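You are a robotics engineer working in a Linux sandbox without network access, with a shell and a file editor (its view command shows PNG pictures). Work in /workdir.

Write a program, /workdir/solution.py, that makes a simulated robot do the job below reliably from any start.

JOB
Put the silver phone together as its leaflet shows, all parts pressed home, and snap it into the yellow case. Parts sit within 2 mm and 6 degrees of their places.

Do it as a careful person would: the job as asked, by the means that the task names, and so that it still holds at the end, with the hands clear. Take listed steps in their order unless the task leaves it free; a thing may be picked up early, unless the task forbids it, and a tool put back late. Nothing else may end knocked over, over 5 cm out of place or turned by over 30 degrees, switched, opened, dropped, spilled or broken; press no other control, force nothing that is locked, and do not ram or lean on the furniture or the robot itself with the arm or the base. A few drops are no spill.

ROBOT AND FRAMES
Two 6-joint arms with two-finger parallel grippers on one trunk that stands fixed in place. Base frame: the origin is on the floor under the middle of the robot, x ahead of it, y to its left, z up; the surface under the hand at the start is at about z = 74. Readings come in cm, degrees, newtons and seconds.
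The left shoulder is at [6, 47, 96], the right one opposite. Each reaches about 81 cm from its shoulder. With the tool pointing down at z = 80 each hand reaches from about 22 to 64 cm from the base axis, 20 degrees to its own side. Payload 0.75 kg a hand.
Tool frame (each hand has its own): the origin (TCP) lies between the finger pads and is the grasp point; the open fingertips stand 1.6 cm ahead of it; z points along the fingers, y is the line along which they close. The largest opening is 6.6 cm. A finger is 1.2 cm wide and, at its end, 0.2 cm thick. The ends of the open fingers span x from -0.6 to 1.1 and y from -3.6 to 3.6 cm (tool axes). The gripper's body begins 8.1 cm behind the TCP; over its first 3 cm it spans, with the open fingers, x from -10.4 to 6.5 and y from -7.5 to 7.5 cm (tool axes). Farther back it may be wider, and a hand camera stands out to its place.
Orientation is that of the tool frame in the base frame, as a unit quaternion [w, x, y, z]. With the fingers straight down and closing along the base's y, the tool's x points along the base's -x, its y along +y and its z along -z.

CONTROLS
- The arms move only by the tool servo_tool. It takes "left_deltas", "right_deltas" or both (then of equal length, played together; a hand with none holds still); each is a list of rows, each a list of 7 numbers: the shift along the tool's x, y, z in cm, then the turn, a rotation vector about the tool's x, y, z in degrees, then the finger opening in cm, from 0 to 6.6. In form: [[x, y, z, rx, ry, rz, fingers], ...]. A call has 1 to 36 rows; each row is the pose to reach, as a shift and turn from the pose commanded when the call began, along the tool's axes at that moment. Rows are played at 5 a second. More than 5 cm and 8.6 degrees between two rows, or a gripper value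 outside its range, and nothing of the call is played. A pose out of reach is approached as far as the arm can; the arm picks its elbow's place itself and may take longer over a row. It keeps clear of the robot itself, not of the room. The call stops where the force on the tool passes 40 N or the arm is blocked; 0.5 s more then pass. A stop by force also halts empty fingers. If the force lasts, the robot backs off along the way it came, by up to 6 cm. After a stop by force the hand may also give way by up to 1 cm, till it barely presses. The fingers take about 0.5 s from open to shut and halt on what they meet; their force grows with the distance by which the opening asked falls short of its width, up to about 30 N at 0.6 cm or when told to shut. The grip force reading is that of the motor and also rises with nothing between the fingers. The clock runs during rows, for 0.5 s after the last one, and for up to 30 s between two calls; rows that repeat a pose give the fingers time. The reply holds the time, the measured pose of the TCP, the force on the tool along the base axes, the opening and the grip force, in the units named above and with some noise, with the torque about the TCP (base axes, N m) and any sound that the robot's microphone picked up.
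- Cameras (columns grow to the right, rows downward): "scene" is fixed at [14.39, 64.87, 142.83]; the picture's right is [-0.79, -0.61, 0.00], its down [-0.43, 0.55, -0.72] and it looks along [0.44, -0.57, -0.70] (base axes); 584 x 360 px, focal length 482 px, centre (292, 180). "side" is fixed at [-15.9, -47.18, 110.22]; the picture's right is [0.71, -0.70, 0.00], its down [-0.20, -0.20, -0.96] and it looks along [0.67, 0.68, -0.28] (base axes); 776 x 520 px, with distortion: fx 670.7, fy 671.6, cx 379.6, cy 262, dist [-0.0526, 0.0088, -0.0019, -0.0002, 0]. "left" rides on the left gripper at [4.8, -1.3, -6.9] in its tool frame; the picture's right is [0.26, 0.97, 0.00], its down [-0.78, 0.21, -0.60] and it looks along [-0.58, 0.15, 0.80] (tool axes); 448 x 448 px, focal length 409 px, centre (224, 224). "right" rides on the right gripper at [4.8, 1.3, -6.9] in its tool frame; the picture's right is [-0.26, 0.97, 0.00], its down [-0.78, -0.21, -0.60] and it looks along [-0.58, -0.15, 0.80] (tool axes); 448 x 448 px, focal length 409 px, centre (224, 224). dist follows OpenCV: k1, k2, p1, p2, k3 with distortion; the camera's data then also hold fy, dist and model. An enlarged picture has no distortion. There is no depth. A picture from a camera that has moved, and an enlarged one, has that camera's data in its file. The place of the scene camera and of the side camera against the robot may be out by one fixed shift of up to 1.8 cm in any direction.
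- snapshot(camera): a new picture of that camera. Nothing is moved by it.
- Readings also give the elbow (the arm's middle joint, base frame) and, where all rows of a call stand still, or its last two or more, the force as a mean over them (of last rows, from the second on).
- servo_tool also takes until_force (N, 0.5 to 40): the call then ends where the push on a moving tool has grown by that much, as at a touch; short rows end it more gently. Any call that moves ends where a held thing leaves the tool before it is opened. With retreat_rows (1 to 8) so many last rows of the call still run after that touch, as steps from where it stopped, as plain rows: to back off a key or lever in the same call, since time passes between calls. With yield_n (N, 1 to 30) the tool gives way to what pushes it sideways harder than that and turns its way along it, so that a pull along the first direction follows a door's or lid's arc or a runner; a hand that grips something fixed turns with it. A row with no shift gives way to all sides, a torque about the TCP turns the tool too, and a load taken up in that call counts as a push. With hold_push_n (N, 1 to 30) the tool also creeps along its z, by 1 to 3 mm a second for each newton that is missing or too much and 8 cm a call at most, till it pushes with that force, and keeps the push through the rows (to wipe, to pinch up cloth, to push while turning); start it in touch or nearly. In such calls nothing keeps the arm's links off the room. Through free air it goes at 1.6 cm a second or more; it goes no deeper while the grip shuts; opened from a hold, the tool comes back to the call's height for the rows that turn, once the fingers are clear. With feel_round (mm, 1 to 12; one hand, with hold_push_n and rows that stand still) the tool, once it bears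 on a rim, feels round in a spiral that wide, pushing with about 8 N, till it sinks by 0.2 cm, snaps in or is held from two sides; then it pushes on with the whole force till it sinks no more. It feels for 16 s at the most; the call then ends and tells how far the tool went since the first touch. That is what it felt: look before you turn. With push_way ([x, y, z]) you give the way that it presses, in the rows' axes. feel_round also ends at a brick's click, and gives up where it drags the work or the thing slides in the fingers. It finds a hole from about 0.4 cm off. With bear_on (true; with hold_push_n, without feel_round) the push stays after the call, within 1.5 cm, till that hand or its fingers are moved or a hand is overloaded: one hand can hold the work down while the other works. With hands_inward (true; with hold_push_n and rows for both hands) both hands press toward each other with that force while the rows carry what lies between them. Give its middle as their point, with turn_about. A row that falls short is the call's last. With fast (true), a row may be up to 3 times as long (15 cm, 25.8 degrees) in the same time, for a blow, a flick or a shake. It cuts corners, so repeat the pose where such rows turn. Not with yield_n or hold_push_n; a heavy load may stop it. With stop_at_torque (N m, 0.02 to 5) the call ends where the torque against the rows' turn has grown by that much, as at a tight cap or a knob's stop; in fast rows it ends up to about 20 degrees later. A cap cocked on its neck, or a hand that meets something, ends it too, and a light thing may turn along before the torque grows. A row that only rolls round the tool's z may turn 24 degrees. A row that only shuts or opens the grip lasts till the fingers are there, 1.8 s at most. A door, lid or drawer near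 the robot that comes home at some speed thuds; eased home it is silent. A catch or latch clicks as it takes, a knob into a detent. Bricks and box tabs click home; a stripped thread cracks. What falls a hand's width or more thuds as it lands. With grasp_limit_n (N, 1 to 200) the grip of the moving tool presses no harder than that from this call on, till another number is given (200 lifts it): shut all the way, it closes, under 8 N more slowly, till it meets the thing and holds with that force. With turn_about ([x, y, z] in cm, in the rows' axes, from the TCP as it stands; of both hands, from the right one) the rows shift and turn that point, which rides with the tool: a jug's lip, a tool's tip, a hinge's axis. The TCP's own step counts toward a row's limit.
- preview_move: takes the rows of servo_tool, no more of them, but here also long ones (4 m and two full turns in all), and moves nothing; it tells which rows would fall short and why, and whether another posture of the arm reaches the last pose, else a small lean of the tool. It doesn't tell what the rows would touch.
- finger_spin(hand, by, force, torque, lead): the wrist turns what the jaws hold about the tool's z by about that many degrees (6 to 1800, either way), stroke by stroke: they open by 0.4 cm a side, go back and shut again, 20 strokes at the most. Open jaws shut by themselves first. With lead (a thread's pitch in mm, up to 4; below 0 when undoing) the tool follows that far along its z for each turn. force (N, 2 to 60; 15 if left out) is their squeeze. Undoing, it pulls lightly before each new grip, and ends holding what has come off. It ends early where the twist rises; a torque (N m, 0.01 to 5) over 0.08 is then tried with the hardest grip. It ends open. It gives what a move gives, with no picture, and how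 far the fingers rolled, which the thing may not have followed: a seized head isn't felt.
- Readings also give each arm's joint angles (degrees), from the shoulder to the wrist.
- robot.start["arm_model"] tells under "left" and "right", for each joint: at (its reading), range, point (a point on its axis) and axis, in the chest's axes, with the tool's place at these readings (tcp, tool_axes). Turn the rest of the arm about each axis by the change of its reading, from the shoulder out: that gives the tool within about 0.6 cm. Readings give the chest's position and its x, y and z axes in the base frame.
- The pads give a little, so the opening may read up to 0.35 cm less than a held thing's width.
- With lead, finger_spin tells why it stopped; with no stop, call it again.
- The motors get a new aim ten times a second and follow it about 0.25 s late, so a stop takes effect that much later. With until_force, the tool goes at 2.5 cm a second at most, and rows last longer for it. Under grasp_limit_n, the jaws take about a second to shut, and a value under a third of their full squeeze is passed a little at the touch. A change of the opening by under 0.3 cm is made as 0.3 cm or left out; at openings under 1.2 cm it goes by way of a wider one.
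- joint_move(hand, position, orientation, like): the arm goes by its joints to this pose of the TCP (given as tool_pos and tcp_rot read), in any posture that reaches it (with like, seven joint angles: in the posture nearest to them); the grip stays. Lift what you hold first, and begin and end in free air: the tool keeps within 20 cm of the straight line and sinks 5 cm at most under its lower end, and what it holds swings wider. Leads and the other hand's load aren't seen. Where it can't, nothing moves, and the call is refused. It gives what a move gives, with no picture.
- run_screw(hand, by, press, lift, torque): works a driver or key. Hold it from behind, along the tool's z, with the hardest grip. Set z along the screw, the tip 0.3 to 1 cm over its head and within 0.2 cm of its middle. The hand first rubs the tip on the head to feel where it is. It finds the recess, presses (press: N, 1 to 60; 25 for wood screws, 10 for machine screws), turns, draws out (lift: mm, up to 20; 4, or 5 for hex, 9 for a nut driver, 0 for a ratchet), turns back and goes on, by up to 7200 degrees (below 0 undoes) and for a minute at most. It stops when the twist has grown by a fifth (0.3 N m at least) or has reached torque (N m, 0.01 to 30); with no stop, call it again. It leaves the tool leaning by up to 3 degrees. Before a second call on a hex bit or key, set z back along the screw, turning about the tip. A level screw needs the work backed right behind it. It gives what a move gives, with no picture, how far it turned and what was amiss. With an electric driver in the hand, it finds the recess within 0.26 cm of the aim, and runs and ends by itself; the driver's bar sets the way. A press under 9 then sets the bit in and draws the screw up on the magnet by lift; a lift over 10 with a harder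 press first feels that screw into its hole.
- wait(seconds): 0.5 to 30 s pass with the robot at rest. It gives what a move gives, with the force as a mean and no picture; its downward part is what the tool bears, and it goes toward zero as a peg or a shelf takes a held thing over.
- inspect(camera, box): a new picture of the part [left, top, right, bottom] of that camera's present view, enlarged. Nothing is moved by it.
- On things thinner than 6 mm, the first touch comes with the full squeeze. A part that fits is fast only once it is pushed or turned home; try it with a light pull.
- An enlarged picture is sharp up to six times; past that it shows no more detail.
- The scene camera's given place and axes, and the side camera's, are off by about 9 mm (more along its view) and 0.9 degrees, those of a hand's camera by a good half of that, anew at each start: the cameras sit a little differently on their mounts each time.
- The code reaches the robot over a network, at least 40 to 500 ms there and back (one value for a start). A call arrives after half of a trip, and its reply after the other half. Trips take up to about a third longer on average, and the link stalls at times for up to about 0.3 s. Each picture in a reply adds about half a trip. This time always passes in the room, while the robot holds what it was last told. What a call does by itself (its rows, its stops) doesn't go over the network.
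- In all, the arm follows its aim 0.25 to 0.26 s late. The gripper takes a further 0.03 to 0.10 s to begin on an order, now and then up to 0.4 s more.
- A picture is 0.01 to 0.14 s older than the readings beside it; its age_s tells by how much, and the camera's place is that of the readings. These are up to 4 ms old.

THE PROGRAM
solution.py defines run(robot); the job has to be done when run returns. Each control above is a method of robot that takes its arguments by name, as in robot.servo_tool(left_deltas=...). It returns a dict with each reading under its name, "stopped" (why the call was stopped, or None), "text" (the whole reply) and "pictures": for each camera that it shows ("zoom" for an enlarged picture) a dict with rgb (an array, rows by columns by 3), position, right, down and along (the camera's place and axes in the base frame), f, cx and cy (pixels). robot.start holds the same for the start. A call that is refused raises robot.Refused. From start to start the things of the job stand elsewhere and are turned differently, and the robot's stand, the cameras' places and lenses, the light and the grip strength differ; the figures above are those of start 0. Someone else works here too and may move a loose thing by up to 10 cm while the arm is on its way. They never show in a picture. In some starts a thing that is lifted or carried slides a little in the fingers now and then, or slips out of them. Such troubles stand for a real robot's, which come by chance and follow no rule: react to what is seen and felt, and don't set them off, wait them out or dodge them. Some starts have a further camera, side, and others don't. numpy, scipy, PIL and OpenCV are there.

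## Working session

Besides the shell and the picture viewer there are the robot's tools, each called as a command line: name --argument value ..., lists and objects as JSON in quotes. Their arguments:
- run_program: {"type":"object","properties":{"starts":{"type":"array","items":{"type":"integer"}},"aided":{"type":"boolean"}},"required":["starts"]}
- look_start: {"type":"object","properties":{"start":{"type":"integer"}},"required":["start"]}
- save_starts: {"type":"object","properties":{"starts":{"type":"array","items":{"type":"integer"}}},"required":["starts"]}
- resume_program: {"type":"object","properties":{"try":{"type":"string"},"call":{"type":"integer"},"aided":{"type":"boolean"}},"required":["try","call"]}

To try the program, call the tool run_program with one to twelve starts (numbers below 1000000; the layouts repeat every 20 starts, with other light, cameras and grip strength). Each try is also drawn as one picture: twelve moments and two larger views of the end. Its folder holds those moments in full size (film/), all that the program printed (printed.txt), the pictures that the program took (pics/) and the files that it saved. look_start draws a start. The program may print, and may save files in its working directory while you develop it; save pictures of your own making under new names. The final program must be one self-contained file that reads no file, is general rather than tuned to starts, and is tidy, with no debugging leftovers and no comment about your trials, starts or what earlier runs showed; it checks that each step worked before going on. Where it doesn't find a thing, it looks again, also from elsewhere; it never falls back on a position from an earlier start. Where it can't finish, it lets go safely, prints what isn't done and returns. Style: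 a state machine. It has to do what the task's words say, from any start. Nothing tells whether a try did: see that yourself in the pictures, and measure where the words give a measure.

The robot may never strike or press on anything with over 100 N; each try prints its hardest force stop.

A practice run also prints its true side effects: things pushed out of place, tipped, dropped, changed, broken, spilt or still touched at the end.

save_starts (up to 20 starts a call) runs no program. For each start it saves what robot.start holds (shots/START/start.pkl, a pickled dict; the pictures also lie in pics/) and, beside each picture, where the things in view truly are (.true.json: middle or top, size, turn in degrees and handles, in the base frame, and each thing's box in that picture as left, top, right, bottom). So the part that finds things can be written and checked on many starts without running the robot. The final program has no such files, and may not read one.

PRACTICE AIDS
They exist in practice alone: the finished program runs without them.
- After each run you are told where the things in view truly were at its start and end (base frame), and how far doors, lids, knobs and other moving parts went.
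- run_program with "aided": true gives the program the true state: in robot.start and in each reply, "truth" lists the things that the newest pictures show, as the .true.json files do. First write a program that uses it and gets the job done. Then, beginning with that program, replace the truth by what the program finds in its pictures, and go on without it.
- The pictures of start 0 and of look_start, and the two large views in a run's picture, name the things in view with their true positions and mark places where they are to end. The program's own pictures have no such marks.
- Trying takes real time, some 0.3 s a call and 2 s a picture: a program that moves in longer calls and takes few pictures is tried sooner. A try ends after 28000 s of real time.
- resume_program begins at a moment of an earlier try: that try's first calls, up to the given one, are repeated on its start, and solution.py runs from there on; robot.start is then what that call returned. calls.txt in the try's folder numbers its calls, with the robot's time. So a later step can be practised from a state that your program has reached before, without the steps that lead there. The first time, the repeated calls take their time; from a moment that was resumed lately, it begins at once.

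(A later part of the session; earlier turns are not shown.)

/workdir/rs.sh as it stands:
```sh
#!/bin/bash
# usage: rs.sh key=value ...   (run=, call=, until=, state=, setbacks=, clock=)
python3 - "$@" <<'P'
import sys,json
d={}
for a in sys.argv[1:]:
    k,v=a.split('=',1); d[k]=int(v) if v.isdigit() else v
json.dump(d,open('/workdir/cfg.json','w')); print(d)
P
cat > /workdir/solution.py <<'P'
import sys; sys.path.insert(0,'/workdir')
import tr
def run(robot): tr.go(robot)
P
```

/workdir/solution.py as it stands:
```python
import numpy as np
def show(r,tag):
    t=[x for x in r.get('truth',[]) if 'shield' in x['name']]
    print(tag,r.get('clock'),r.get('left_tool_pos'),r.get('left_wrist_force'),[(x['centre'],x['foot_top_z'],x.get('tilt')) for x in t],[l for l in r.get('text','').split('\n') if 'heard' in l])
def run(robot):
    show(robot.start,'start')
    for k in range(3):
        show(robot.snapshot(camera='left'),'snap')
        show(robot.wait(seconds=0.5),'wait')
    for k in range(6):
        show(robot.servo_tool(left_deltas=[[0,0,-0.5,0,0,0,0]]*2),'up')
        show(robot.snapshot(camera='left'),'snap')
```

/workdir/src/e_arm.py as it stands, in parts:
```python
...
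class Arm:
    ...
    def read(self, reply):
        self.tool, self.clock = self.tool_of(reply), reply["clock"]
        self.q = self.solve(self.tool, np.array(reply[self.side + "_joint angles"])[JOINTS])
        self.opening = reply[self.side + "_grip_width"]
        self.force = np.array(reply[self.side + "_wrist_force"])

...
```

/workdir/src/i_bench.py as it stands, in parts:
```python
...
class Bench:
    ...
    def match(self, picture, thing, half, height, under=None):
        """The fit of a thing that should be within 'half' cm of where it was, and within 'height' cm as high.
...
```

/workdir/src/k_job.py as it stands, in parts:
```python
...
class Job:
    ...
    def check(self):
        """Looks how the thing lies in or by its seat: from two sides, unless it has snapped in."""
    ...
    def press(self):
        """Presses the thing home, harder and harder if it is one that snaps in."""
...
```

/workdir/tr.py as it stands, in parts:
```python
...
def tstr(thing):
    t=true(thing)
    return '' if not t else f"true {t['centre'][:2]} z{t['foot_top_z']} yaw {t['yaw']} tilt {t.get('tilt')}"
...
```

resume_program --try "060_start44" --call 170 --aided true

```text
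start 44: the program ran to its end; ended at 267 s after 18 calls; force stops 0; side effects: sp shield is still touched; picture: runs/061_start44/film.png
truly, at the start (base frame, cm): yellow phone case middle [50.7, -6.8, 74.7], turned 151.0 degrees; earpiece speaker middle [40.1, 15.0, 75.5], turned 0.0 degrees; square loudspeaker middle [41.0, -33.9, 75.5], turned -112.0 degrees; vibration motor middle [40.0, -39.3, 75.5], turned -20.0 degrees; silver phone frame middle [36.3, -16.1, 74.3], turned -84.0 degrees; green logic board middle [48.1, 4.5, 75.4], turned -90.0 degrees; steel shield lid middle [49.5, 10.0, 75.4], turned -76.0 degrees; camera module middle [49.1, 15.0, 75.5], turned -99.0 degrees; blue charging board middle [41.9, -28.5, 75.5], turned -92.0 degrees; slim red battery middle [52.5, -1.6, 74.5], turned 72.0 degrees; black touch screen middle [49.3, -35.4, 75.4], turned -103.0 degrees; square parts board middle [44.3, 9.5, 74.6], turned -90.0 degrees; square parts board middle [45.9, -34.8, 74.6], turned -100.0 degrees; smartphone leaflet middle [71.1, -21.3, 87.3], turned -95.0 degrees
truly, at the end (base frame, cm): yellow phone case middle [50.7, -6.8, 74.7], turned 151.0 degrees; earpiece speaker middle [40.1, 15.1, 75.5], turned 0.0 degrees; square loudspeaker middle [41.0, -33.9, 75.5], turned -112.0 degrees; vibration motor middle [40.0, -39.3, 75.5], turned -20.0 degrees; silver phone frame middle [30.6, -1.3, 74.3], turned -83.0 degrees; green logic board middle [30.3, 1.6, 74.3], turned -83.0 degrees; steel shield lid middle [30.2, 1.6, 74.5], turned -84.0 degrees; camera module middle [49.1, 15.1, 75.5], turned -99.0 degrees; blue charging board middle [41.9, -28.5, 75.5], turned -92.0 degrees; slim red battery middle [52.5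, -1.6, 74.5], turned 72.0 degrees; black touch screen middle [49.3, -35.4, 75.4], turned -103.0 degrees; square parts board middle [44.3, 9.6, 74.6], turned -90.0 degrees; square parts board middle [45.9, -34.8, 74.6], turned -100.0 degrees; green lead middle [35.9, 40.5, 74.2]
start 254.7 [29.67, -0.05, 76.35] [-1.8, 3.5, 16.8] [([30.3, 1.4, 74.6], [74.5, 74.6], 0)] []
snap None None None [([30.3, 1.4, 74.6], [74.5, 74.6], 0)] []
wait 256.1 [29.67, -0.04, 76.35] [-1.6, 3.0, 16.9] [([30.3, 1.4, 74.6], [74.5, 74.6], 0)] []
snap None None None [([30.3, 1.4, 74.6], [74.5, 74.6], 0)] []
wait 257.4 [29.67, -0.04, 76.34] [-1.8, 2.9, 17.0] [([30.3, 1.4, 74.6], [74.5, 74.6], 0)] []
snap None None None [([30.3, 1.4, 74.6], [74.5, 74.6], 0)] []
wait 258.8 [29.66, -0.08, 76.27] [-1.4, 1.5, 15.9] [([30.3, 1.4, 74.5], [74.4, 74.5], 0)] ['heard: snap']
up 259.8 [29.64, -0.04, 76.27] [-0.5, 1.5, 10.6] [([30.3, 1.4, 74.5], [74.4, 74.6], 0)] []
snap None None None [([30.3, 1.4, 74.5], [74.4, 74.6], 0)] []
up 261.1 [29.58, 0.09, 76.27] [1.6, -3.4, 8.7] [([30.2, 1.5, 74.5], [74.4, 74.6], 0)] []
snap None None None [([30.2, 1.5, 74.5], [74.4, 74.6], 0)] []
up 262.4 [29.49, 0.32, 76.28] [4.0, -6.9, 6.3] [([30.2, 1.6, 74.5], [74.4, 74.6], 0)] []
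snap None None None [([30.2, 1.6, 74.5], [74.4, 74.6], 0)] []
up 263.6 [29.34, 0.63, 76.29] [2.9, -5.2, 2.6] [([30.2, 1.6, 74.5], [74.4, 74.6], 0)] []
snap None None None [([30.2, 1.6, 74.5], [74.4, 74.6], 0)] []
up 265.0 [29.24, 0.84, 76.24] [5.3, -8.7, 3.7] [([30.2, 1.6, 74.5], [74.4, 74.6], 1)] []
snap None None None [([30.2, 1.6, 74.5], [74.4, 74.6], 1)] []
up 266.3 [29.2, 1.0, 76.25] [4.2, -8.0, -1.1] [([30.2, 1.6, 74.5], [74.4, 74.6], 0)] []
snap None None None [([30.2, 1.6, 74.5], [74.4, 74.6], 0)] []
```

```bash
cd /workdir && awk '/PRESS screen/,/CHOOSE frame/' runs/060_start44/log.txt | cut -c1-200
cat > patch.py <<'P'
def experiment():
    del job.experiment
    for a in job.bench.arms: a.snapped=False
    job.press(); job.check(); print(tstr(job.steps[0]),job.lie[:3,3],[a.snapped for a in job.bench.arms])
job.experiment=experiment
P
./rs.sh run=060_start44 call=172 state=experiment
```

```text
[495] t=760 PRESS screen
  [500] ease 2 calls [-0.08 -0.2  -0.33  0.21] -> [-0.04 -0.08 -0.06  0.15] -0.06020604933402751
  [502] bear 14.0 [ 0.02 -0.06  0.13] low 0.07 [ 0.5  0.8 19.9]
  [504] bear 21.0 [ 0.05 -0.07  0.14] low 0.06 [ 0.5  2.3 26.9]
  [505] heard: snap
  [506] bear 27.0 [ 0.   -0.11  0.08] low 0.00 [ 2.1  5.3 31.8]
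  [507] heard: pop
[507] t=780 CHECK screen
  [509] see screen s0.99 v0.55 (29.64,-1.68,74.80) yaw -83.6 tilt 0.3 moved [ 0.07 -0.06  0.15  0.18  0.23 -0.15] true [30.4, -1.6] z[74.7, 75.0] yaw -84.0 tilt 0
  LIE screen [ 0.07 -0.06  0.18  0.18  0.23 -0.15] true tilt 0
[509] t=782 NEXT_STEP screen
[509] t=782 CHOOSE frame
{'run': '060_start44', 'call': 172, 'state': 'experiment'}
```

resume_program --try "060_start44" --call 172 --aided true

```text
start 44: the program ran to its end; ended at 286 s after 17 calls; force stops 0; side effects: none; picture: runs/062_start44/film.png
truly, at the start (base frame, cm): yellow phone case middle [50.7, -6.8, 74.7], turned 151.0 degrees; earpiece speaker middle [40.1, 15.0, 75.5], turned 0.0 degrees; square loudspeaker middle [41.0, -33.9, 75.5], turned -112.0 degrees; vibration motor middle [40.0, -39.3, 75.5], turned -20.0 degrees; silver phone frame middle [36.3, -16.1, 74.3], turned -84.0 degrees; green logic board middle [48.1, 4.5, 75.4], turned -90.0 degrees; steel shield lid middle [49.5, 10.0, 75.4], turned -76.0 degrees; camera module middle [49.1, 15.0, 75.5], turned -99.0 degrees; blue charging board middle [41.9, -28.5, 75.5], turned -92.0 degrees; slim red battery middle [52.5, -1.6, 74.5], turned 72.0 degrees; black touch screen middle [49.3, -35.4, 75.4], turned -103.0 degrees; square parts board middle [44.3, 9.5, 74.6], turned -90.0 degrees; square parts board middle [45.9, -34.8, 74.6], turned -100.0 degrees; smartphone leaflet middle [71.1, -21.3, 87.3], turned -95.0 degrees
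truly, at the end (base frame, cm): yellow phone case middle [50.7, -6.8, 74.7], turned 151.0 degrees; earpiece speaker middle [40.1, 15.1, 75.5], turned 0.0 degrees; square loudspeaker middle [41.0, -33.9, 75.5], turned -112.0 degrees; vibration motor middle [40.0, -39.3, 75.5], turned -20.0 degrees; silver phone frame middle [30.7, -1.5, 74.3], turned -83.0 degrees; green logic board middle [30.4, 1.4, 74.3], turned -83.0 degrees; steel shield lid middle [30.3, 1.4, 74.6], turned -84.0 degrees; camera module middle [49.1, 15.1, 75.5], turned -99.0 degrees; blue charging board middle [41.9, -28.5, 75.5], turned -92.0 degrees; slim red battery middle [52.5, -1.6, 74.5], turned 72.0 degrees; black touch screen middle [49.3, -35.4, 75.4], turned -103.0 degrees; square parts board middle [44.3, 9.6, 74.6], turned -90.0 degrees; square parts board middle [45.9, -34.8, 74.6], turned -100.0 degrees; green lead middle [35.9, 40.5, 74.2]
true [30.3, 1.4] z[74.5, 74.7] yaw -84.0 tilt 0 [-0.02  0.01  0.17] [False, False]
calls 189 pics 2 clock 285
```

```bash
cd /workdir && cat runs/062_start44/log.txt | cut -c1-200
```

```text
[172] t=257 PRESS shield
  [177] ease 2 calls [-0.1   0.03 -0.23 -0.02] -> [-0.09  0.02 -0.08  0.07] -0.006192855594520097
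  [179] bear 15.0 [0.03 0.02 0.1 ] low 0.05 [ 1.3 -2.7 14.3]
  [181] bear 22.0 [0.   0.07 0.1 ] low 0.06 [ 4.7 -6.7 27.9]
  [183] bear 28.0 [-0.02  0.06  0.11] low 0.03 [ 2.  -5.2 30.9]
[184] t=277 CHECK shield
  [186] see frame s0.99 v0.62 (29.93,-1.53,74.06) yaw -83.5 tilt 0.1 moved [-0.06 -0.03  0.02 -0.04 -0.08  0.04] true [30.7, -1.5] z[74.0, 74.6] yaw -83.0 tilt 0
  [186] see shield s0.85 v1.00 (29.51,1.33,74.54) yaw -83.7 tilt 0.9 moved [ 0.01  0.01  0.06 -0.11  0.91 -0.21] true [30.3, 1.4] z[74.5, 74.7] yaw -84.0 tilt 0
  [189] see frame s0.99 v0.46 (29.95,-1.58,74.05) yaw -83.5 tilt 0.0 moved [ 0.03  0.01  0.01  0.03  0.05 -0.03] true [30.7, -1.5] z[74.0, 74.6] yaw -83.0 tilt 0
  [189] see shield s0.77 v1.00 (29.52,1.32,74.59) yaw -83.8 tilt 1.1 moved [-0.02  0.    0.03  0.01  0.15 -0.1 ] true [30.3, 1.4] z[74.5, 74.7] yaw -84.0 tilt 0
  FUSED [ 0.01  0.01  0.09 -0.11  0.91 -0.21] [-0.03  0.01  0.14 -0.16  1.03 -0.32] => [-0.02  0.01  0.17 -0.34  1.27 -0.28] true [30.3, 1.4] z[74.5, 74.7] yaw -84.0 tilt 0
  LIE shield [-0.02  0.01  0.17 -0.34  1.27 -0.28] true tilt 0
```

```bash
cd /workdir && cat vs.py; python3 vs.py 060_start52 0303_lower 0333_check 0396_choose 0399_check
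```

```text
# stack sheets: python3 vs.py RUN pattern... -> v/a.jpg
import sys,glob,cv2,numpy as np
run=sys.argv[1]; tiles=[]
for p in sys.argv[2:]:
    for f in sorted(glob.glob(f'/workdir/runs/{run}/s*{p}*.jpg')):
        im=cv2.imread(f)
        for y in range(0,im.shape[0],400):
            for x in range(0,im.shape[1],400):
                t=im[y:y+400,x:x+400]
                if t.mean()>3: tiles.append(np.pad(t,((0,400-t.shape[0]),(0,400-t.shape[1]),(0,0))))
tiles=tiles[-16:]; n=min(4,len(tiles)); tiles+=[tiles[0]*0]*(-len(tiles)%n)
cv2.imwrite('/workdir/v/a.jpg',np.vstack([np.hstack(tiles[i:i+n]) for i in range(0,len(tiles),n)]))
```

View /workdir/v/a.jpg

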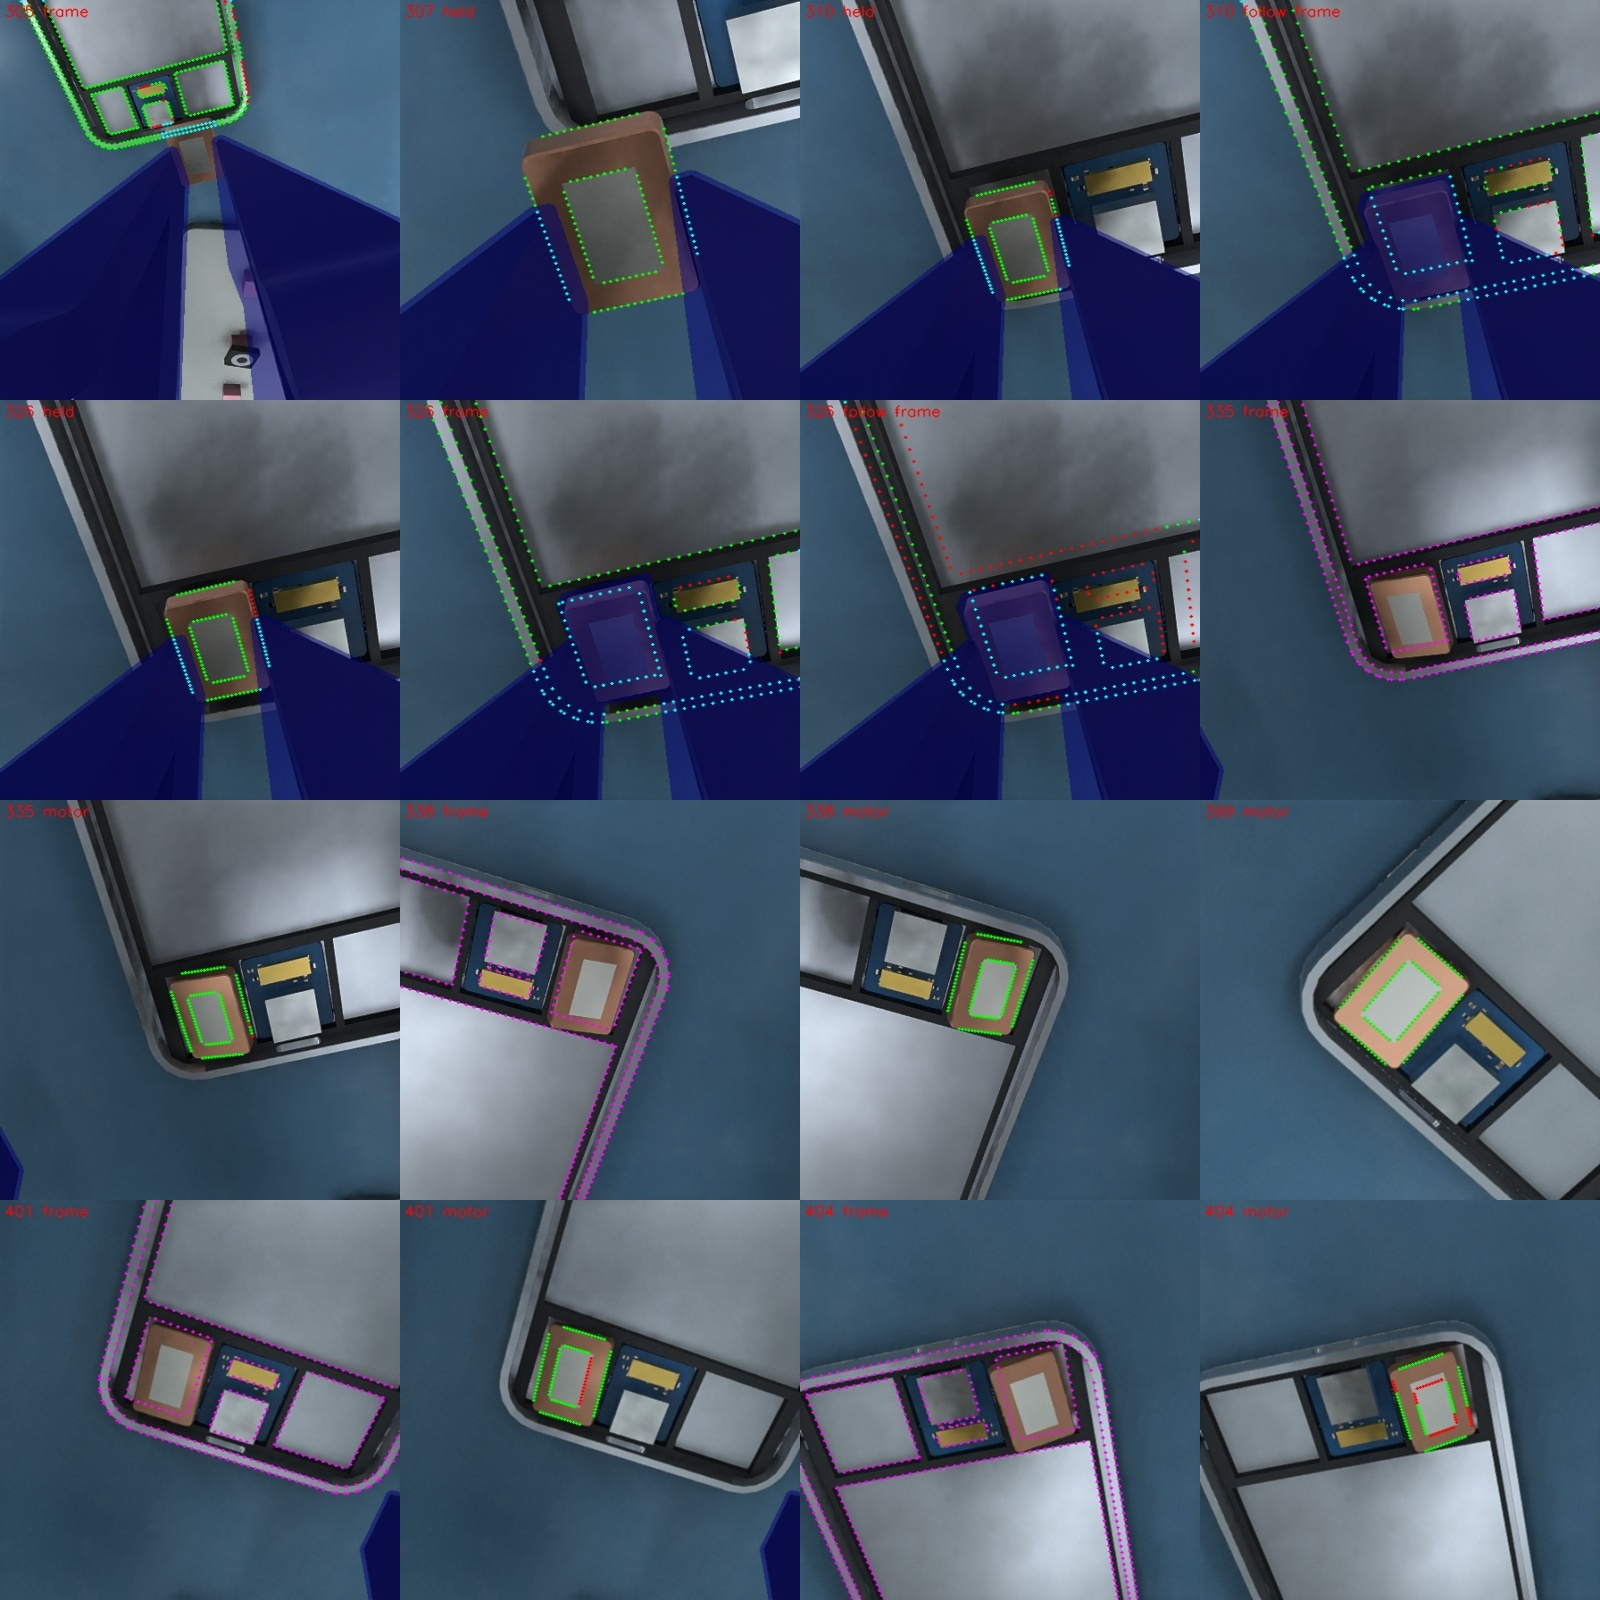

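```bash
cd /workdir && cat > t46.py <<'P'
import glob,re,sys
for f in sorted(glob.glob('/workdir/runs/*/log.txt')):
    run=f.split('/')[3]
    if run[:3]<sys.argv[1]: continue
    L=open(f).read().split('\n'); lie=None
    for i,l in enumerate(L):
        if l.startswith('  LIE'): lie=l
        m=re.match(r'\[(\d+)\] t=\d+ SET_RIGHT (\w+)',l)
        if m:
            kind='slide'; plan=''; res='?'; tr=''
            for x in L[i+1:]:
                if x.startswith('  plan') and not plan: w=x.split(); plan=f"t{w[4]} bite {x.split('bite ')[1][:4]}"
                if ' LOWER ' in x: kind='lift'
                if 'TROUBLE' in x: tr+=' !'+x[10:45]
                if x.startswith('  LIE'): res=x[x.index('['):]; break
            print(run,m[1],m[2],re.sub(r'\s+',' ',lie[lie.index('['):]).replace('true tilt','T'),kind,plan,'->',re.sub(r'\s+',' ',res).replace('true tilt','T'),tr)
P
python3 t46.py 050 | cut -c1-210
```

```text
053_start14 159 shield [0.01 0.21 0.19 0.59 0.85 0.2 ] T 0 slide t90 bite 0.29 -> [-0.02 0.01 0.15 -0.55 1.2 1.49] T 0 
053_start18 164 shield [-0.07 0.22 0.19 0.83 0.73 0.47] T 0 slide t90 bite 0.29 -> [ 0.03 -0.02 0.18 1.62 1.43 -0.43] T 0 
053_start18 564 frame [-0.31 -0.07 0.33 3.82 -2.61 0.81] T 10 lift t0 bite 0.08 -> [-0.01 0.02 0.13 -0.13 0.49 -0.18] T 2 
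053_start19 364 motor [ 0.59 0.21 0.42 -21.94 -3.17 155.58] T 16 lift t0 bite 0.26 -> [-0.01 -0.04 0.16 -6.08 -3.5 -1.4 ] T 5 
053_start24 168 shield [-0.02 0.02 0.18 0.35 0.65 -4.52] T 0 slide t90 bite 0.29 -> [-0.04 -0. 0.2 1.23 1.9 0.24] T 0 
053_start3 370 motor [ 0.06 -0.02 0.17 1.48 -0.68 -0.33] T 1 slide t0 bite 0.26 -> [ 0.05 -0.05 0.18 -2.17 0.08 -0.31] T 0 
053_start3 584 frame [-0.31 -0.02 0.18 -0.14 -2.01 -0.23] T 0 slide t0 bite 0.06 -> [-0.82 0.19 0.89 -0.09 0.15 -0. ] T 0 
053_start3 610 frame [-0.82 0.19 0.89 -0.09 0.15 -0. ] T 0 slide t0 bite 0.43 -> [ 0.09 -0.02 0.2 -0.83 0.2 0.14] T 0  !the fingers missed the phone
060_start43 166 shield [-0.03 0. 0.18 0.82 1.02 6.15] T 0 slide t90 bite 0.24 -> [-0.02 0.01 0.18 0.47 1.14 0.01] T 0 
060_start43 559 frame [-0.22 0.03 0.17 -0.2 -1.23 0.19] T 0 slide t0 bite 0.05 -> [-0.23 0. 0.21 0.28 -0.86 0.58] T 0 
060_start46 525 frame [-0.24 -0.05 0.25 -0.27 -0.72 -0.97] T 0 slide t0 bite 0.12 -> [-0.17 0.01 0.14 0.36 -1.13 -0.29] T 0 
060_start52 338 motor [-0.01 0.17 0.16 15.85 2.32 1.51] T 15 slide t0 bite 0.19 -> [-0. 0.14 0.16 9.46 2.27 0.61] T 14 
060_start52 361 motor [-0. 0.14 0.16 9.46 2.27 0.61] T 14 slide t180 bite 0.19 -> [-0. 0.18 0.17 16.55 2.81 0.41] T 14  !the fingers can't get beside the vi
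060_start52 382 motor [-0. 0.18 0.17 16.55 2.81 0.41] T 14 slide t0 bite 0.20 -> [ 0.02 0.11 0.32 8.03 -16.88 4.1 ] T 12  !stopped in row 3 (left hand): the h
060_start52 404 motor [ 0.02 0.11 0.32 8.03 -16.88 4.1 ] T 12 slide t180 bite 0.29 -> [ 0.01 0.1 0.35 7.42 -17.05 3.71] T 12  !the fingers missed the vibration mo
060_start52 427 motor [ 0.01 0.1 0.35 7.42 -17.05 3.71] T 12 slide t0 bite 0.27 -> [ 0.01 0.11 0.31 24.02 10.9 -173.48] T 12  !stopped in row 5 (left hand): the h
060_start52 459 motor [ 0.01 0.11 0.31 24.02 10.9 -173.48] T 12 slide  -> ? 
```

```bash
cd /workdir && python3 t46.py 047 | grep -v "^053\|^060" | cut -c1-200; awk '/LOWER frame/{c++} c>=2' runs/060_start43/log.txt | tail -48 | cut -c1-180
```

```text
049_start1 405 speaker [ -3.46 -2.53 0.01 0.4 -0.19 107.44] T 0 lift t0 bite 0.29 -> [ 0.02 -0.04 0.01 -0.23 0.21 -0.04] T 0 
049_start7 349 motor [-0.03 0.06 0.15 3.57 1.38 -0.08] T 1 slide t0 bite 0.24 -> [-0.03 0.02 0.15 -2.31 1.7 0.01] T 1 
[547] t=808 LOWER frame
  [549] see case s0.99 v0.34 (40.69,-13.41,73.99) yaw -23.2 tilt 0.1 moved [ 0.11  0.03 -0.02 -0.07 -0.01 -0.01] true [40.2, -13.0] z[74.0, 74.9] yaw -23.0 tilt 0
  [551] held s0.99 v0.48 moved [-0.07  0.01  0.01 -0.08 -0.33  0.18] opening 5.8 (40.58,-13.34,77.54) yaw -22.9 tilt 0.4 true [40.2, -12.9] z[77.5, 78.2] yaw -23.0 tilt 0
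  [554] held s0.96 v0.49 moved [ 0.02 -0.   -0.    0.12  0.14 -0.03] opening 5.8 (40.46,-13.44,74.94) yaw -23.2 tilt 0.5 true [40.0, -13.0] z[74.9, 75.6] yaw -24.0 tilt 0
  [555] ease 1 calls [ 0.16  0.04  0.1  -0.  ] -> [-0.01  0.05  0.02 -0.11] 0.09599977082667976
[557] t=821 CHECK frame
  [559] see case s1.00 v0.68 (40.63,-13.41,73.99) yaw -23.0 tilt 0.0 moved [ 0.01 -0.03 -0.03 -0.05  0.01  0.14] true [40.2, -12.9] z[74.0, 74.9] yaw -23.0 tilt 0
  [559] see frame s0.93 v0.55 (40.44,-13.29,74.31) yaw -22.9 tilt 1.2 moved [-0.21  0.06  0.05 -0.05 -1.3   0.16] true [40.2, -12.9] z[74.3, 74.9] yaw -23.0 tilt 0
  LIE frame [-0.22  0.03  0.17 -0.2  -1.23  0.19] true tilt 0
[559] t=823 SET_RIGHT frame
[559] t=823 CHOOSE frame
  plan frame right turn 0 at [-0.    0.    0.58] lean 0 room 0.7 bite 0.05 cost 14.29 seat cpu 0.0
[559] t=823 GRASP frame
  [561] see frame s0.97 v0.57 (40.45,-13.28,74.31) yaw -22.9 tilt 1.1 moved [ 0.01  0.01 -0.02 -0.23 -1.05  0.01] true [40.2, -12.9] z[74.3, 74.9] yaw -23.0 tilt 0
  [563] see frame s0.98 v0.57 (40.49,-13.29,74.29) yaw -22.8 tilt 0.4 moved [ 0.04  0.01 -0.02  0.09  0.61  0.08] true [40.2, -12.9] z[74.3, 74.9] yaw -23.0 tilt 0
  [563] ease 0 calls [ 0.04  0.01 -0.    0.01] -> [ 0.04  0.01 -0.    0.01] -0.0021758522178316753
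  [565] ease 1 calls [-0.   -0.1  -0.11  0.11] -> [ 0.07  0.09 -0.03  0.12] -0.02711445809700308
  [566] follow frame s0.96 v0.58 [ 0.03 -0.01 -0.01 -0.02  0.23  0.01]
  [570] ease 3 calls [ 0.15 -0.04 -0.01  0.19] -> [ 0.   -0.   -0.02 -0.03] -0.009100759828299942
[572] t=838 CHECK frame
  [574] see case s1.00 v0.68 (40.77,-13.44,73.99) yaw -23.2 tilt 0.1 moved [ 0.15  0.02 -0.02 -0.12  0.03 -0.2 ] true [40.3, -13.0] z[74.0, 74.9] yaw -23.0 tilt 0
  [574] see frame s0.91 v0.56 (40.56,-13.35,74.36) yaw -22.7 tilt 0.8 moved [-0.25 -0.01  0.09  0.44 -0.65  0.48] true [40.3, -13.0] z[74.3, 74.9] yaw -23.0 tilt 0
  LIE frame [-0.23  0.    0.21  0.28 -0.86  0.58] true tilt 0
[574] t=839 PRESS frame
  [577] ease 0 calls [-0.08 -0.05  0.05 -0.04] -> [-0.08 -0.05  0.05 -0.04] 0.05192656138680718
  [578] heard: snap
  [579] bear 14.0 [-0.02 -0.01  0.08] low -0.06 [ 6.9  5.9 19.2]
[580] t=849 CHECK frame
  [582] see case s1.00 v0.68 (40.73,-13.47,73.97) yaw -23.3 tilt 0.2 moved [ 0.02 -0.03 -0.04 -0.18  0.01 -0.06] true [40.3, -13.0] z[74.0, 74.9] yaw -23.0 tilt 0
  [582] see frame s0.82 v0.54 (40.42,-13.32,74.22) yaw -22.7 tilt 2.4 moved [-0.35  0.01  0.07  0.31 -2.42  0.57] true [40.3, -13.0] z[74.2, 74.8] yaw -23.0 tilt 0
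  LIE frame [-0.35  0.01  0.1   0.31 -2.42  0.57] true tilt 0
[582] t=851 NEXT_STEP frame
[582] t=851 CHOOSE -
  plan frame right turn 0 at [-0.    0.    0.58] lean 0 room 0.7 bite 0.05 cost 14.29 seat cpu 0.0
[582] t=851 FINISH -
```

```bash
cd /workdir && grep -h "heard" runs/*/log.txt | sed 's/.*heard/heard/' | sort | uniq -c; grep -B3 "heard: pop" runs/*/log.txt | cut -c1-170 | head -30; python3 vs.py 060_start43 0557_check 0580_check
```

```text
      4 heard: pop
    213 heard: snap
      1 heard: snap' [-0.01  0.05  0.06] low-frame 0.42 [-4.5, 4.8, -0.4]
      1 heard: snap' [-0.02 -0.05  0.16] low -0.01 [ 5.   7.7 20.8]
      1 heard: snap' [-0.03  0.12 -0.06]
      1 heard: snap' [-0.03 -0.11  0.04] low -0.14 [ 5.   9.  19.4]
      1 heard: snap' [-0.05 -0.    0.02]
      1 heard: snap' [-0.06  0.02 -0.02]
      1 heard: snap' [-0.06  0.09 -0.12]
      1 heard: snap' [-0.1   0.27 -0.3 ]
      1 heard: snap' [-0.13  0.23 -0.31]
      1 heard: snap' [-0.13 -0.19 -0.18]
      1 heard: snap' [-0.23 -0.23 -0.34] low-frame 0.51 [-2.3, -2.4, -1.1]
      1 heard: snap' [0.05 0.24 0.02]
      1 heard: snap' [0.12 0.09 0.26]
      1 heard: snap, snap
      3 heard: thud
      1 heard: thud, thud
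runs/047_start13/log.txt-  [543] bear 5 [-0.06 -0.21  0.1 ] low 0.09 [-3.  -7.9 11.7]
runs/047_start13/log.txt-  [545] bear 14.0 [ 0.03 -0.1   0.09] low 0.03 [ 1.2  2.2 20.6]
runs/047_start13/log.txt-  [546] heard: snap
runs/047_start13/log.txt:  [547] heard: pop
--
runs/049_start11/log.txt-  [519] ease 0 calls [ 0.06 -0.02  0.01 -0.13] -> [ 0.06 -0.02  0.01 -0.13] 0.007915995985257496
runs/049_start11/log.txt-  [521] bear 14.0 [ 0.   -0.11  0.1 ] low 0.07 [ 2.2 -3.  21. ]
runs/049_start11/log.txt-  [522] heard: snap
runs/049_start11/log.txt:  [523] heard: pop
--
runs/060_start44/log.txt-  [504] bear 21.0 [ 0.05 -0.07  0.14] low 0.06 [ 0.5  2.3 26.9]
runs/060_start44/log.txt-  [505] heard: snap
runs/060_start44/log.txt-  [506] bear 27.0 [ 0.   -0.11  0.08] low 0.00 [ 2.1  5.3 31.8]
runs/060_start44/log.txt:  [507] heard: pop
--
runs/060_start44/log.txt-[543] t=839 PRESS frame
runs/060_start44/log.txt-  [547] ease 1 calls [-0.12  0.07 -0.14  0.08] -> [-0.04  0.03 -0.11  0.19] -0.10958605407876121
runs/060_start44/log.txt-  [548] heard: snap, snap
runs/060_start44/log.txt:  [549] heard: pop
```

View /workdir/v/a.jpg

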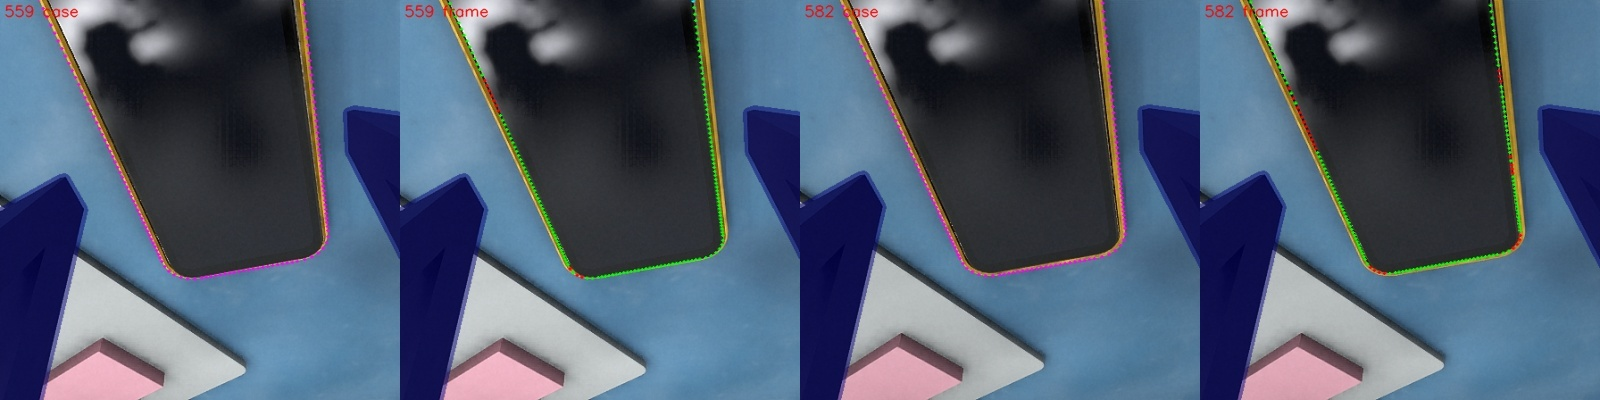

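```bash
cd /workdir && for r in 047_start13 049_start11; do echo == $r; grep -E "PRESS|bear|heard|LIE" runs/$r/log.txt | cut -c1-130 | tail -42 | grep -v "^$" ; grep -E "see (shield|logic|camera|charger|motor|speaker|earpiece|battery|screen)" runs/$r/log.txt | awk '{k=$3; a[k]=$0} END{for(k in a) print a[k]}' | sed 's/moved.*true/true/' | cut -c1-150; done
```

```text
== 047_start13
[124] t=212 PRESS logic
  [129] heard: snap
  [130] bear 14.0 [-0.03  0.09  0.03] low -0.00 [ 3.  -5.6 19.1]
[162] t=272 PRESS shield
  [166] heard: snap
  [167] bear 14.0 [-0.03  0.05  0.02] low -0.02 [ 3.3 -7.5 19.5]
[196] t=327 PRESS earpiece
  [202] bear 14.0 [-0.04 -0.02  0.18] low 0.16 [-0.4 -0.6 22. ]
  [204] bear 21.0 [-0.09  0.03  0.18] low 0.12 [ 3.9 -7.2 26.7]
  [206] bear 27.0 [-0.07  0.    0.16] low 0.12 [ 1.2 -2.8 33.8]
[209] t=350 PRESS earpiece
  [214] bear 5 [ 0.04 -0.06  0.11] low 0.09 [ 1.5 -1.5 15.2]
  [216] bear 15.0 [ 0.02 -0.05  0.13] low 0.08 [ 4.9 -8.3 23.8]
  [218] bear 22.0 [ 0.   -0.03  0.12] low 0.07 [ 4.6 -8.6 27.5]
  [220] bear 28.0 [ 0.   -0.03  0.12] low 0.06 [  5.5 -12.3  37.6]
[255] t=426 PRESS camera
  [259] heard: snap
  [260] bear 14.0 [-0.1   0.17 -0.04] low -0.12 [ 3.3 -9.7 20.9]
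[356] t=588 PRESS charger
  [360] heard: snap
  [361] bear 14.0 [-0.01  0.01  0.02] low -0.03 [ 2.4  4.5 19.3]
[395] t=651 PRESS motor
  [400] bear 14.0 [ 0.04 -0.08  0.04] low -0.01 [ 2.7  5.4 21.4]
  [402] bear 21.0 [-0.02 -0.1   0.03] low 0.01 [ 2.1  2.8 27.5]
  [404] bear 27.0 [-0.07 -0.1   0.01] low -0.00 [ 3.9  7.1 35.7]
[437] t=722 PRESS speaker
  [443] bear 14.0 [-0.04 -0.05  0.04] low 0.03 [ 0.2 -0.1 21.8]
  [445] bear 21.0 [-0.05 -0.07  0.03] low 0.01 [ 2.8  4.5 27.2]
  [447] bear 27.0 [-0.05 -0.06  0.03] low 0.01 [ 4.4  6.  34.1]
[495] t=825 PRESS battery
  [499] heard: snap
  [500] bear 14.0 [ 0.05 -0.02 -0.01] low -0.05 [ 0.4  1.1 18.4]
[536] t=890 PRESS screen
  [543] bear 5 [-0.06 -0.21  0.1 ] low 0.09 [-3.  -7.9 11.7]
  [545] bear 14.0 [ 0.03 -0.1   0.09] low 0.03 [ 1.2  2.2 20.6]
  [546] heard: snap
  [547] heard: pop
  [547] bear 21.0 [-0.01 -0.08  0.09] low -0.02 [ 5.9  8.3 26.3]
[577] t=954 PRESS frame
  [583] heard: snap
  [583] bear 14.0 [0.   0.05 0.14] low 0.16 [ 2.9  2.7 20.1]
  [503] see battery s0.93 v0.96 (29.93,-4.63,74.14) yaw -76.5 tilt 1.6 true [29.9, -4.5] z[74.1, 74.5] yaw -76.0 tilt 0
  [263] see camera s0.86 v1.00 (29.62,2.07,74.07) yaw -73.6 tilt 1.0 true [29.8, 2.1] z[74.1, 74.5] yaw -74.0 tilt 0
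  [550] see screen s0.99 v0.74 (29.54,-3.45,74.68) yaw -76.3 tilt 0.6 true [29.5, -3.4] z[74.7, 75.0] yaw -76.0 tilt 0
  [223] see earpiece s0.78 v1.00 (27.17,1.47,74.38) yaw -76.5 tilt 4.1 true [27.4, 1.5] z[74.1, 74.7] yaw -76.0 tilt 11
  [133] see logic s0.89 v1.00 (29.23,-1.02,74.10) yaw -74.8 tilt 0.6 true [29.4, -1.0] z[74.1, 74.4] yaw -75.0 tilt 0
  [407] see motor s0.99 v1.00 (29.24,-8.87,74.09) yaw -75.1 tilt 1.6 true [29.3, -8.8] z[74.1, 74.5] yaw -75.0 tilt 0
  [450] see speaker s0.69 v1.00 (32.42,-7.96,74.23) yaw -75.8 tilt 1.1 true [32.5, -8.0] z[74.1, 74.5] yaw 104.0 tilt 0
  [170] see shield s0.82 v1.00 (29.08,-0.83,74.45) yaw -77.0 tilt 1.8 true [29.3, -0.8] z[74.4, 74.5] yaw -77.0 tilt 0
  [364] see charger s0.67 v0.91 (30.81,-8.41,74.09) yaw -74.8 tilt 3.3 true [30.9, -8.3] z[74.1, 74.5] yaw -75.0 tilt 0
== 049_start11
  [194] bear 14.0 [-0.07 -0.01  0.08] low 0.08 [ 1.8 -3.1 21.8]
  LIE shield [ 0.02  0.01  0.09 -0.78  1.08  0.94] true tilt 0
  LIE earpiece [-0.01  0.02  0.08 -0.15  0.18 -0.08] true tilt 2
[230] t=380 PRESS earpiece
  [235] bear 14.0 [-0.03 -0.02 -0.02] low -0.00 [ 0.3  0.7 19.8]
  LIE earpiece [-0.04  0.   -0.01  0.71  0.89 -0.25] true tilt 0
  LIE camera [-0.01 -0.02  0.13 -0.15  0.47 -0.78] true tilt 0
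[267] t=440 PRESS camera
  [271] heard: snap
  [272] bear 14.0 [-0.06  0.06  0.  ] low 0.00 [ 2.7 -2.3 20.3]
  LIE camera [-0.04 -0.02 -0.07  0.22  1.11 -0.46] true tilt 0
  LIE charger [-0.01  0.    0.11 -0.2   1.32  0.2 ] true tilt 0
[302] t=500 PRESS charger
  [306] heard: snap
  [307] bear 14.0 [-0.04 -0.03 -0.05] low -0.08 [-0.8  0.1 16.8]
  LIE charger [-0.02  0.01 -0.04  0.41 -0.3   0.14] true tilt 0
  LIE motor [-0.02 -0.    0.05 -6.5   0.62  1.08] true tilt 5
[354] t=582 PRESS motor
  [360] bear 14.0 [ 0.04 -0.06  0.08] low -0.03 [ 1.3  2.8 20.2]
  LIE motor [-0.02 -0.    0.   -3.27  0.16  0.91] true tilt 0
  LIE speaker [ 0.05 -0.01  0.17  0.03 -1.81 -0.04] true tilt 2
[393] t=650 PRESS speaker
  [398] bear 14.0 [ 0.02 -0.13  0.01] low -0.07 [ 3.4  7.3 19.3]
  LIE speaker [ 0.03 -0.02  0.01  0.71  0.48  0.01] true tilt 0
  LIE battery [-0.01  0.02  0.18 -0.07 -0.32  0.37] true tilt 0
[451] t=750 PRESS battery
  [457] heard: snap
  [458] bear 14.0 [-0.03  0.1   0.01] low -0.03 [ 2.  -3.3 20.9]
  LIE battery [ 0.01  0.    0.07  0.08 -0.48  0.49] true tilt 0
  LIE screen [ 0.06 -0.04  0.12 -1.78 -0.05 -0.12] true tilt 0
[516] t=859 PRESS screen
  [521] bear 14.0 [ 0.   -0.11  0.1 ] low 0.07 [ 2.2 -3.  21. ]
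  [522] heard: snap
  [523] heard: pop
  [523] bear 21.0 [-0.06 -0.05  0.  ] low 0.01 [ 2.3 -4.7 27.5]
  [524] heard: snap
  LIE screen [ 0.04 -0.1   0.01 -1.74 -0.2  -0.58] true tilt 0
  LIE frame [-0.    0.02  0.16 -0.36 -1.33  0.68] true tilt 0
[554] t=914 PRESS frame
  [563] heard: snap
  [564] bear 14.0 [-0.05 -0.02  0.08] low -0.03 [ 4.3 -5.  21.9]
  LIE frame [-0.04  0.02  0.13 -0.33 -2.21  0.97] true tilt 0
  [461] see battery s0.79 v0.99 (29.77,3.58,74.22) yaw -89.7 tilt 0.6 true [29.9, 4.1] z[74.1, 74.5] yaw -89.0 tilt 0
  [275] see camera s0.90 v1.00 (31.19,10.07,74.09) yaw -90.5 tilt 1.1 true [31.3, 10.6] z[74.1, 74.5] yaw -90.0 tilt 0
  [526] see screen s0.83 v0.72 (29.73,4.84,74.59) yaw -90.5 tilt 1.8 true [29.9, 5.4] z[74.6, 74.8] yaw -90.0 tilt 0
  [241] see earpiece s0.86 v1.00 (28.68,10.07,74.31) yaw -90.5 tilt 3.8 true [28.9, 10.6] z[74.1, 74.5] yaw -90.0 tilt 0
  [161] see logic s0.77 v1.00 (29.97,7.70,74.24) yaw -90.6 tilt 0.9 true [30.1, 8.2] z[74.1, 74.4] yaw -90.0 tilt 0
  [366] see motor s1.00 v1.00 (28.08,-0.30,73.96) yaw -89.4 tilt 2.3 true [28.2, 0.2] z[74.1, 74.5] yaw -89.0 tilt 0
  [404] see speaker s0.91 v1.00 (31.32,-0.52,74.12) yaw -90.3 tilt 0.6 true [31.5, 0.0] z[74.1, 74.5] yaw 90.0 tilt 0
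  [197] see shield s0.79 v1.00 (29.89,7.77,74.53) yaw -89.4 tilt 1.4 true [30.0, 8.3] z[74.4, 74.5] yaw -89.0 tilt 0
  [310] see charger s0.69 v1.00 (29.79,-0.34,74.12) yaw -89.5 tilt 0.7 true [29.9, 0.2] z[74.1, 74.5] yaw -89.0 tilt 0
```

```bash
cd /workdir && cat > t47.py <<'P'
import glob,re,sys,collections
C=collections.Counter(); S=collections.Counter(); nruns=0
for f in sorted(glob.glob('/workdir/runs/*/log.txt')):
    run=f.split('/')[3]
    if run[:3]<'047' or run[:3] in ('056','057','058','059','061','062'): continue
    L=open(f).read().split('\n'); st=None; plan=None; ev=[]; n=0
    for i,l in enumerate(L):
        m=re.match(r'\[(\d+)\] t=(\d+) (\w+) (\S+)',l)
        if m: st=m; 
        if m and m[3]=='LOWER': C[plan[1]]+=1; n+=1
        if l.startswith('  plan'): plan=l.split()
        if 'TROUBLE' in l and ('left the tool' in l or 'slipped' in l):
            S[plan[1]]+=1; c=re.match(r'  \[(\d+)\]',L[i-1]); after=[x for x in L[i:i+60] if f'see {plan[1]}' in x][:1]
            ev.append(f"   {plan[1]} {st[3]}@{st[1]}+{int(c[1])-int(st[1]) if c else '?'} {l[21:29]} bite {plan[plan.index('bite')+1]} -> {after and after[0].split('true')[-1]}")
    if n>=3: print(run,n,'carries'); 
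    if ev: print('\n'.join(ev))
print(C,S)
P
python3 t47.py | awk '/carries/{if(p)printf "%s; ",p; p=$1":"$2; next}{if(p){print ""; print p; p=""} print}' | cut -c1-260
```

```text
047_start13:12; Traceback (most recent call last):
  File "/workdir/t47.py", line 14, in <module>
    ev.append(f"   {plan[1]} {st[3]}@{st[1]}+{int(c[1])-int(st[1]) if c else '?'} {l[21:29]} bite {plan[plan.index('bite')+1]} -> {after and after[0].split('true')[-1]}")
                                                                                                        ~~~~~~~~~~^^^^^^^^
ValueError: 'bite' is not in list
```

```bash
cd /workdir && sed -i "s/bite {plan\[plan.index('bite')+1\]}/bite {plan[plan.index('bite')+1] if 'bite' in plan else ''}/" t47.py && python3 t47.py | awk '/carries/{if(p)printf "%s; ",p; p=$1":"$2; next}{if(p){print ""; print p; p=""} print}' | cut -c1-260
```

```text
047_start13:12; 047_start2:12; 
047_start4:14
   earpiece LOWER@195+2 row 20 ( bite  ->  [33.8, 0.2] z[74.4, 75.1] yaw -130.0 tilt 7

047_start6:4
   earpiece LOWER@169+1 row 12 ( bite  ->  [31.6, 6.0] z[74.1, 75.1] yaw -67.0 tilt 20
047_start7:12; 047_start9:11; 048_start10:12; 
048_start12:5
   shield GRASP@102+12 row 4 (l bite 0.29 ->  [38.1, 27.9] z[75.3, 75.4] yaw -97.0 tilt 0

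048_start3:6
   frame LOWER@83+1 row 5 (r bite 0.43 ->  [31.6, -6.9] z[74.0, 74.6] yaw -82.0 tilt 0
   earpiece GRASP@307+18 row 4 (r bite 0.08 ->  [26.4, 4.5] z[74.1, 74.7] yaw -84.0 tilt 8
   earpiece GRASP@345+28 row 4 (r bite 0.08 ->  [26.1, 4.4] z[74.1, 74.7] yaw -84.0 tilt 8
   earpiece LOWER@417+1 row 4 (r bite 0.09 -> []
048_start5:8; 
049_start1:14
   speaker LOWER@390+4 row 7 (r bite 0.29 ->  [29.7, 1.6] z[74.1, 74.5] yaw -169.0 tilt 0
   screen LOWER@510+15 row 4 (r bite 0.29 ->  [30.9, 3.2] z[74.7, 75.0] yaw -96.0 tilt 0

049_start11:12
   logic LOWER@122+1 row 10 ( bite 0.13 ->  [20.3, -1.9] z[74.3, 75.1] yaw -82.0 tilt 6
049_start16:8; 
049_start6:23
   battery LOWER@400+1 row 14 ( bite 0.24 ->  [50.3, 4.7] z[74.1, 76.0] yaw 113.0 tilt 12Traceback (most recent call last):
  File "/workdir/t47.py", line 10, in <module>
    if m and m[3]=='LOWER': C[plan[1]]+=1; n+=1
                              ~~~~^^^
TypeError: 'NoneType' object is not subscriptable
```

```bash
cd /workdir && sed -i "s/st=None; plan=None/st=None; plan=['','?']/" t47.py && python3 t47.py | awk '/carries/{if(p)printf "%s; ",p; p=$1":"$2; next}{if(p){print ""; print p; p=""} print}' | cut -c1-260 | tail -n +24
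```

```text
049_start6:23
   battery LOWER@400+1 row 14 ( bite 0.24 ->  [50.3, 4.7] z[74.1, 76.0] yaw 113.0 tilt 12
049_start7:12; 
050_start6:4
   case GRASP@550+12 row 5 (l bite 0.42 ->  [52.8, 4.6] z[74.0, 74.9] yaw -93.0 tilt 0
051_start16:6; 052_start13:5; 
053_start14:12
   motor GRASP@324+10 row 4 (r bite 0.15 ->  [40.0, -27.0] z[75.3, 75.7] yaw 9.0 tilt 0

053_start15:7
   earpiece LOWER@184+1 row 12 ( bite 0.29 ->  [27.0, 9.7] z[74.0, 74.4] yaw -67.0 tilt 0
   charger LOWER@317+3 row 4 (r bite 0.29 -> []
053_start17:11; 053_start18:13; 
053_start19:13
   motor LOWER@351+3 row 4 (r bite 0.29 ->  [28.8, -6.8] z[74.2, 75.1] yaw -109.0 tilt 16

053_start24:12
   charger LOWER@306+3 row 5 (r bite 0.29 ->  [34.5, -7.3] z[74.2, 74.6] yaw -61.0 tilt 0
053_start3:15; 053_start8:12; 
060_start40:6
   earpiece LOWER@198+1 row 14 ( bite 0.29 ->  [32.3, 20.2] z[74.0, 74.4] yaw -34.0 tilt 0
060_start41:13; 060_start43:12; 060_start44:12; 060_start46:12; 060_start49:11; 060_start50:11; 
060_start52:6
   motor GRASP@382+11 row 3 (l bite 0.20 ->  [30.3, 2.0] z[74.1, 74.8] yaw -90.0 tilt 12
   motor GRASP@427+22 row 5 (l bite 0.27 ->  [29.9, 2.0] z[74.1, 74.8] yaw -93.0 tilt 12
Counter({'frame': 75, 'earpiece': 40, 'logic': 34, 'shield': 32, 'battery': 30, 'charger': 30, 'camera': 28, 'motor': 27, 'speaker': 25, 'screen': 23, 'case': 14, '?': 2}) Counter({'earpiece': 7, 'motor': 4, 'charger': 2, 'shield': 1, 'frame': 1, 'speaker': 1,
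```

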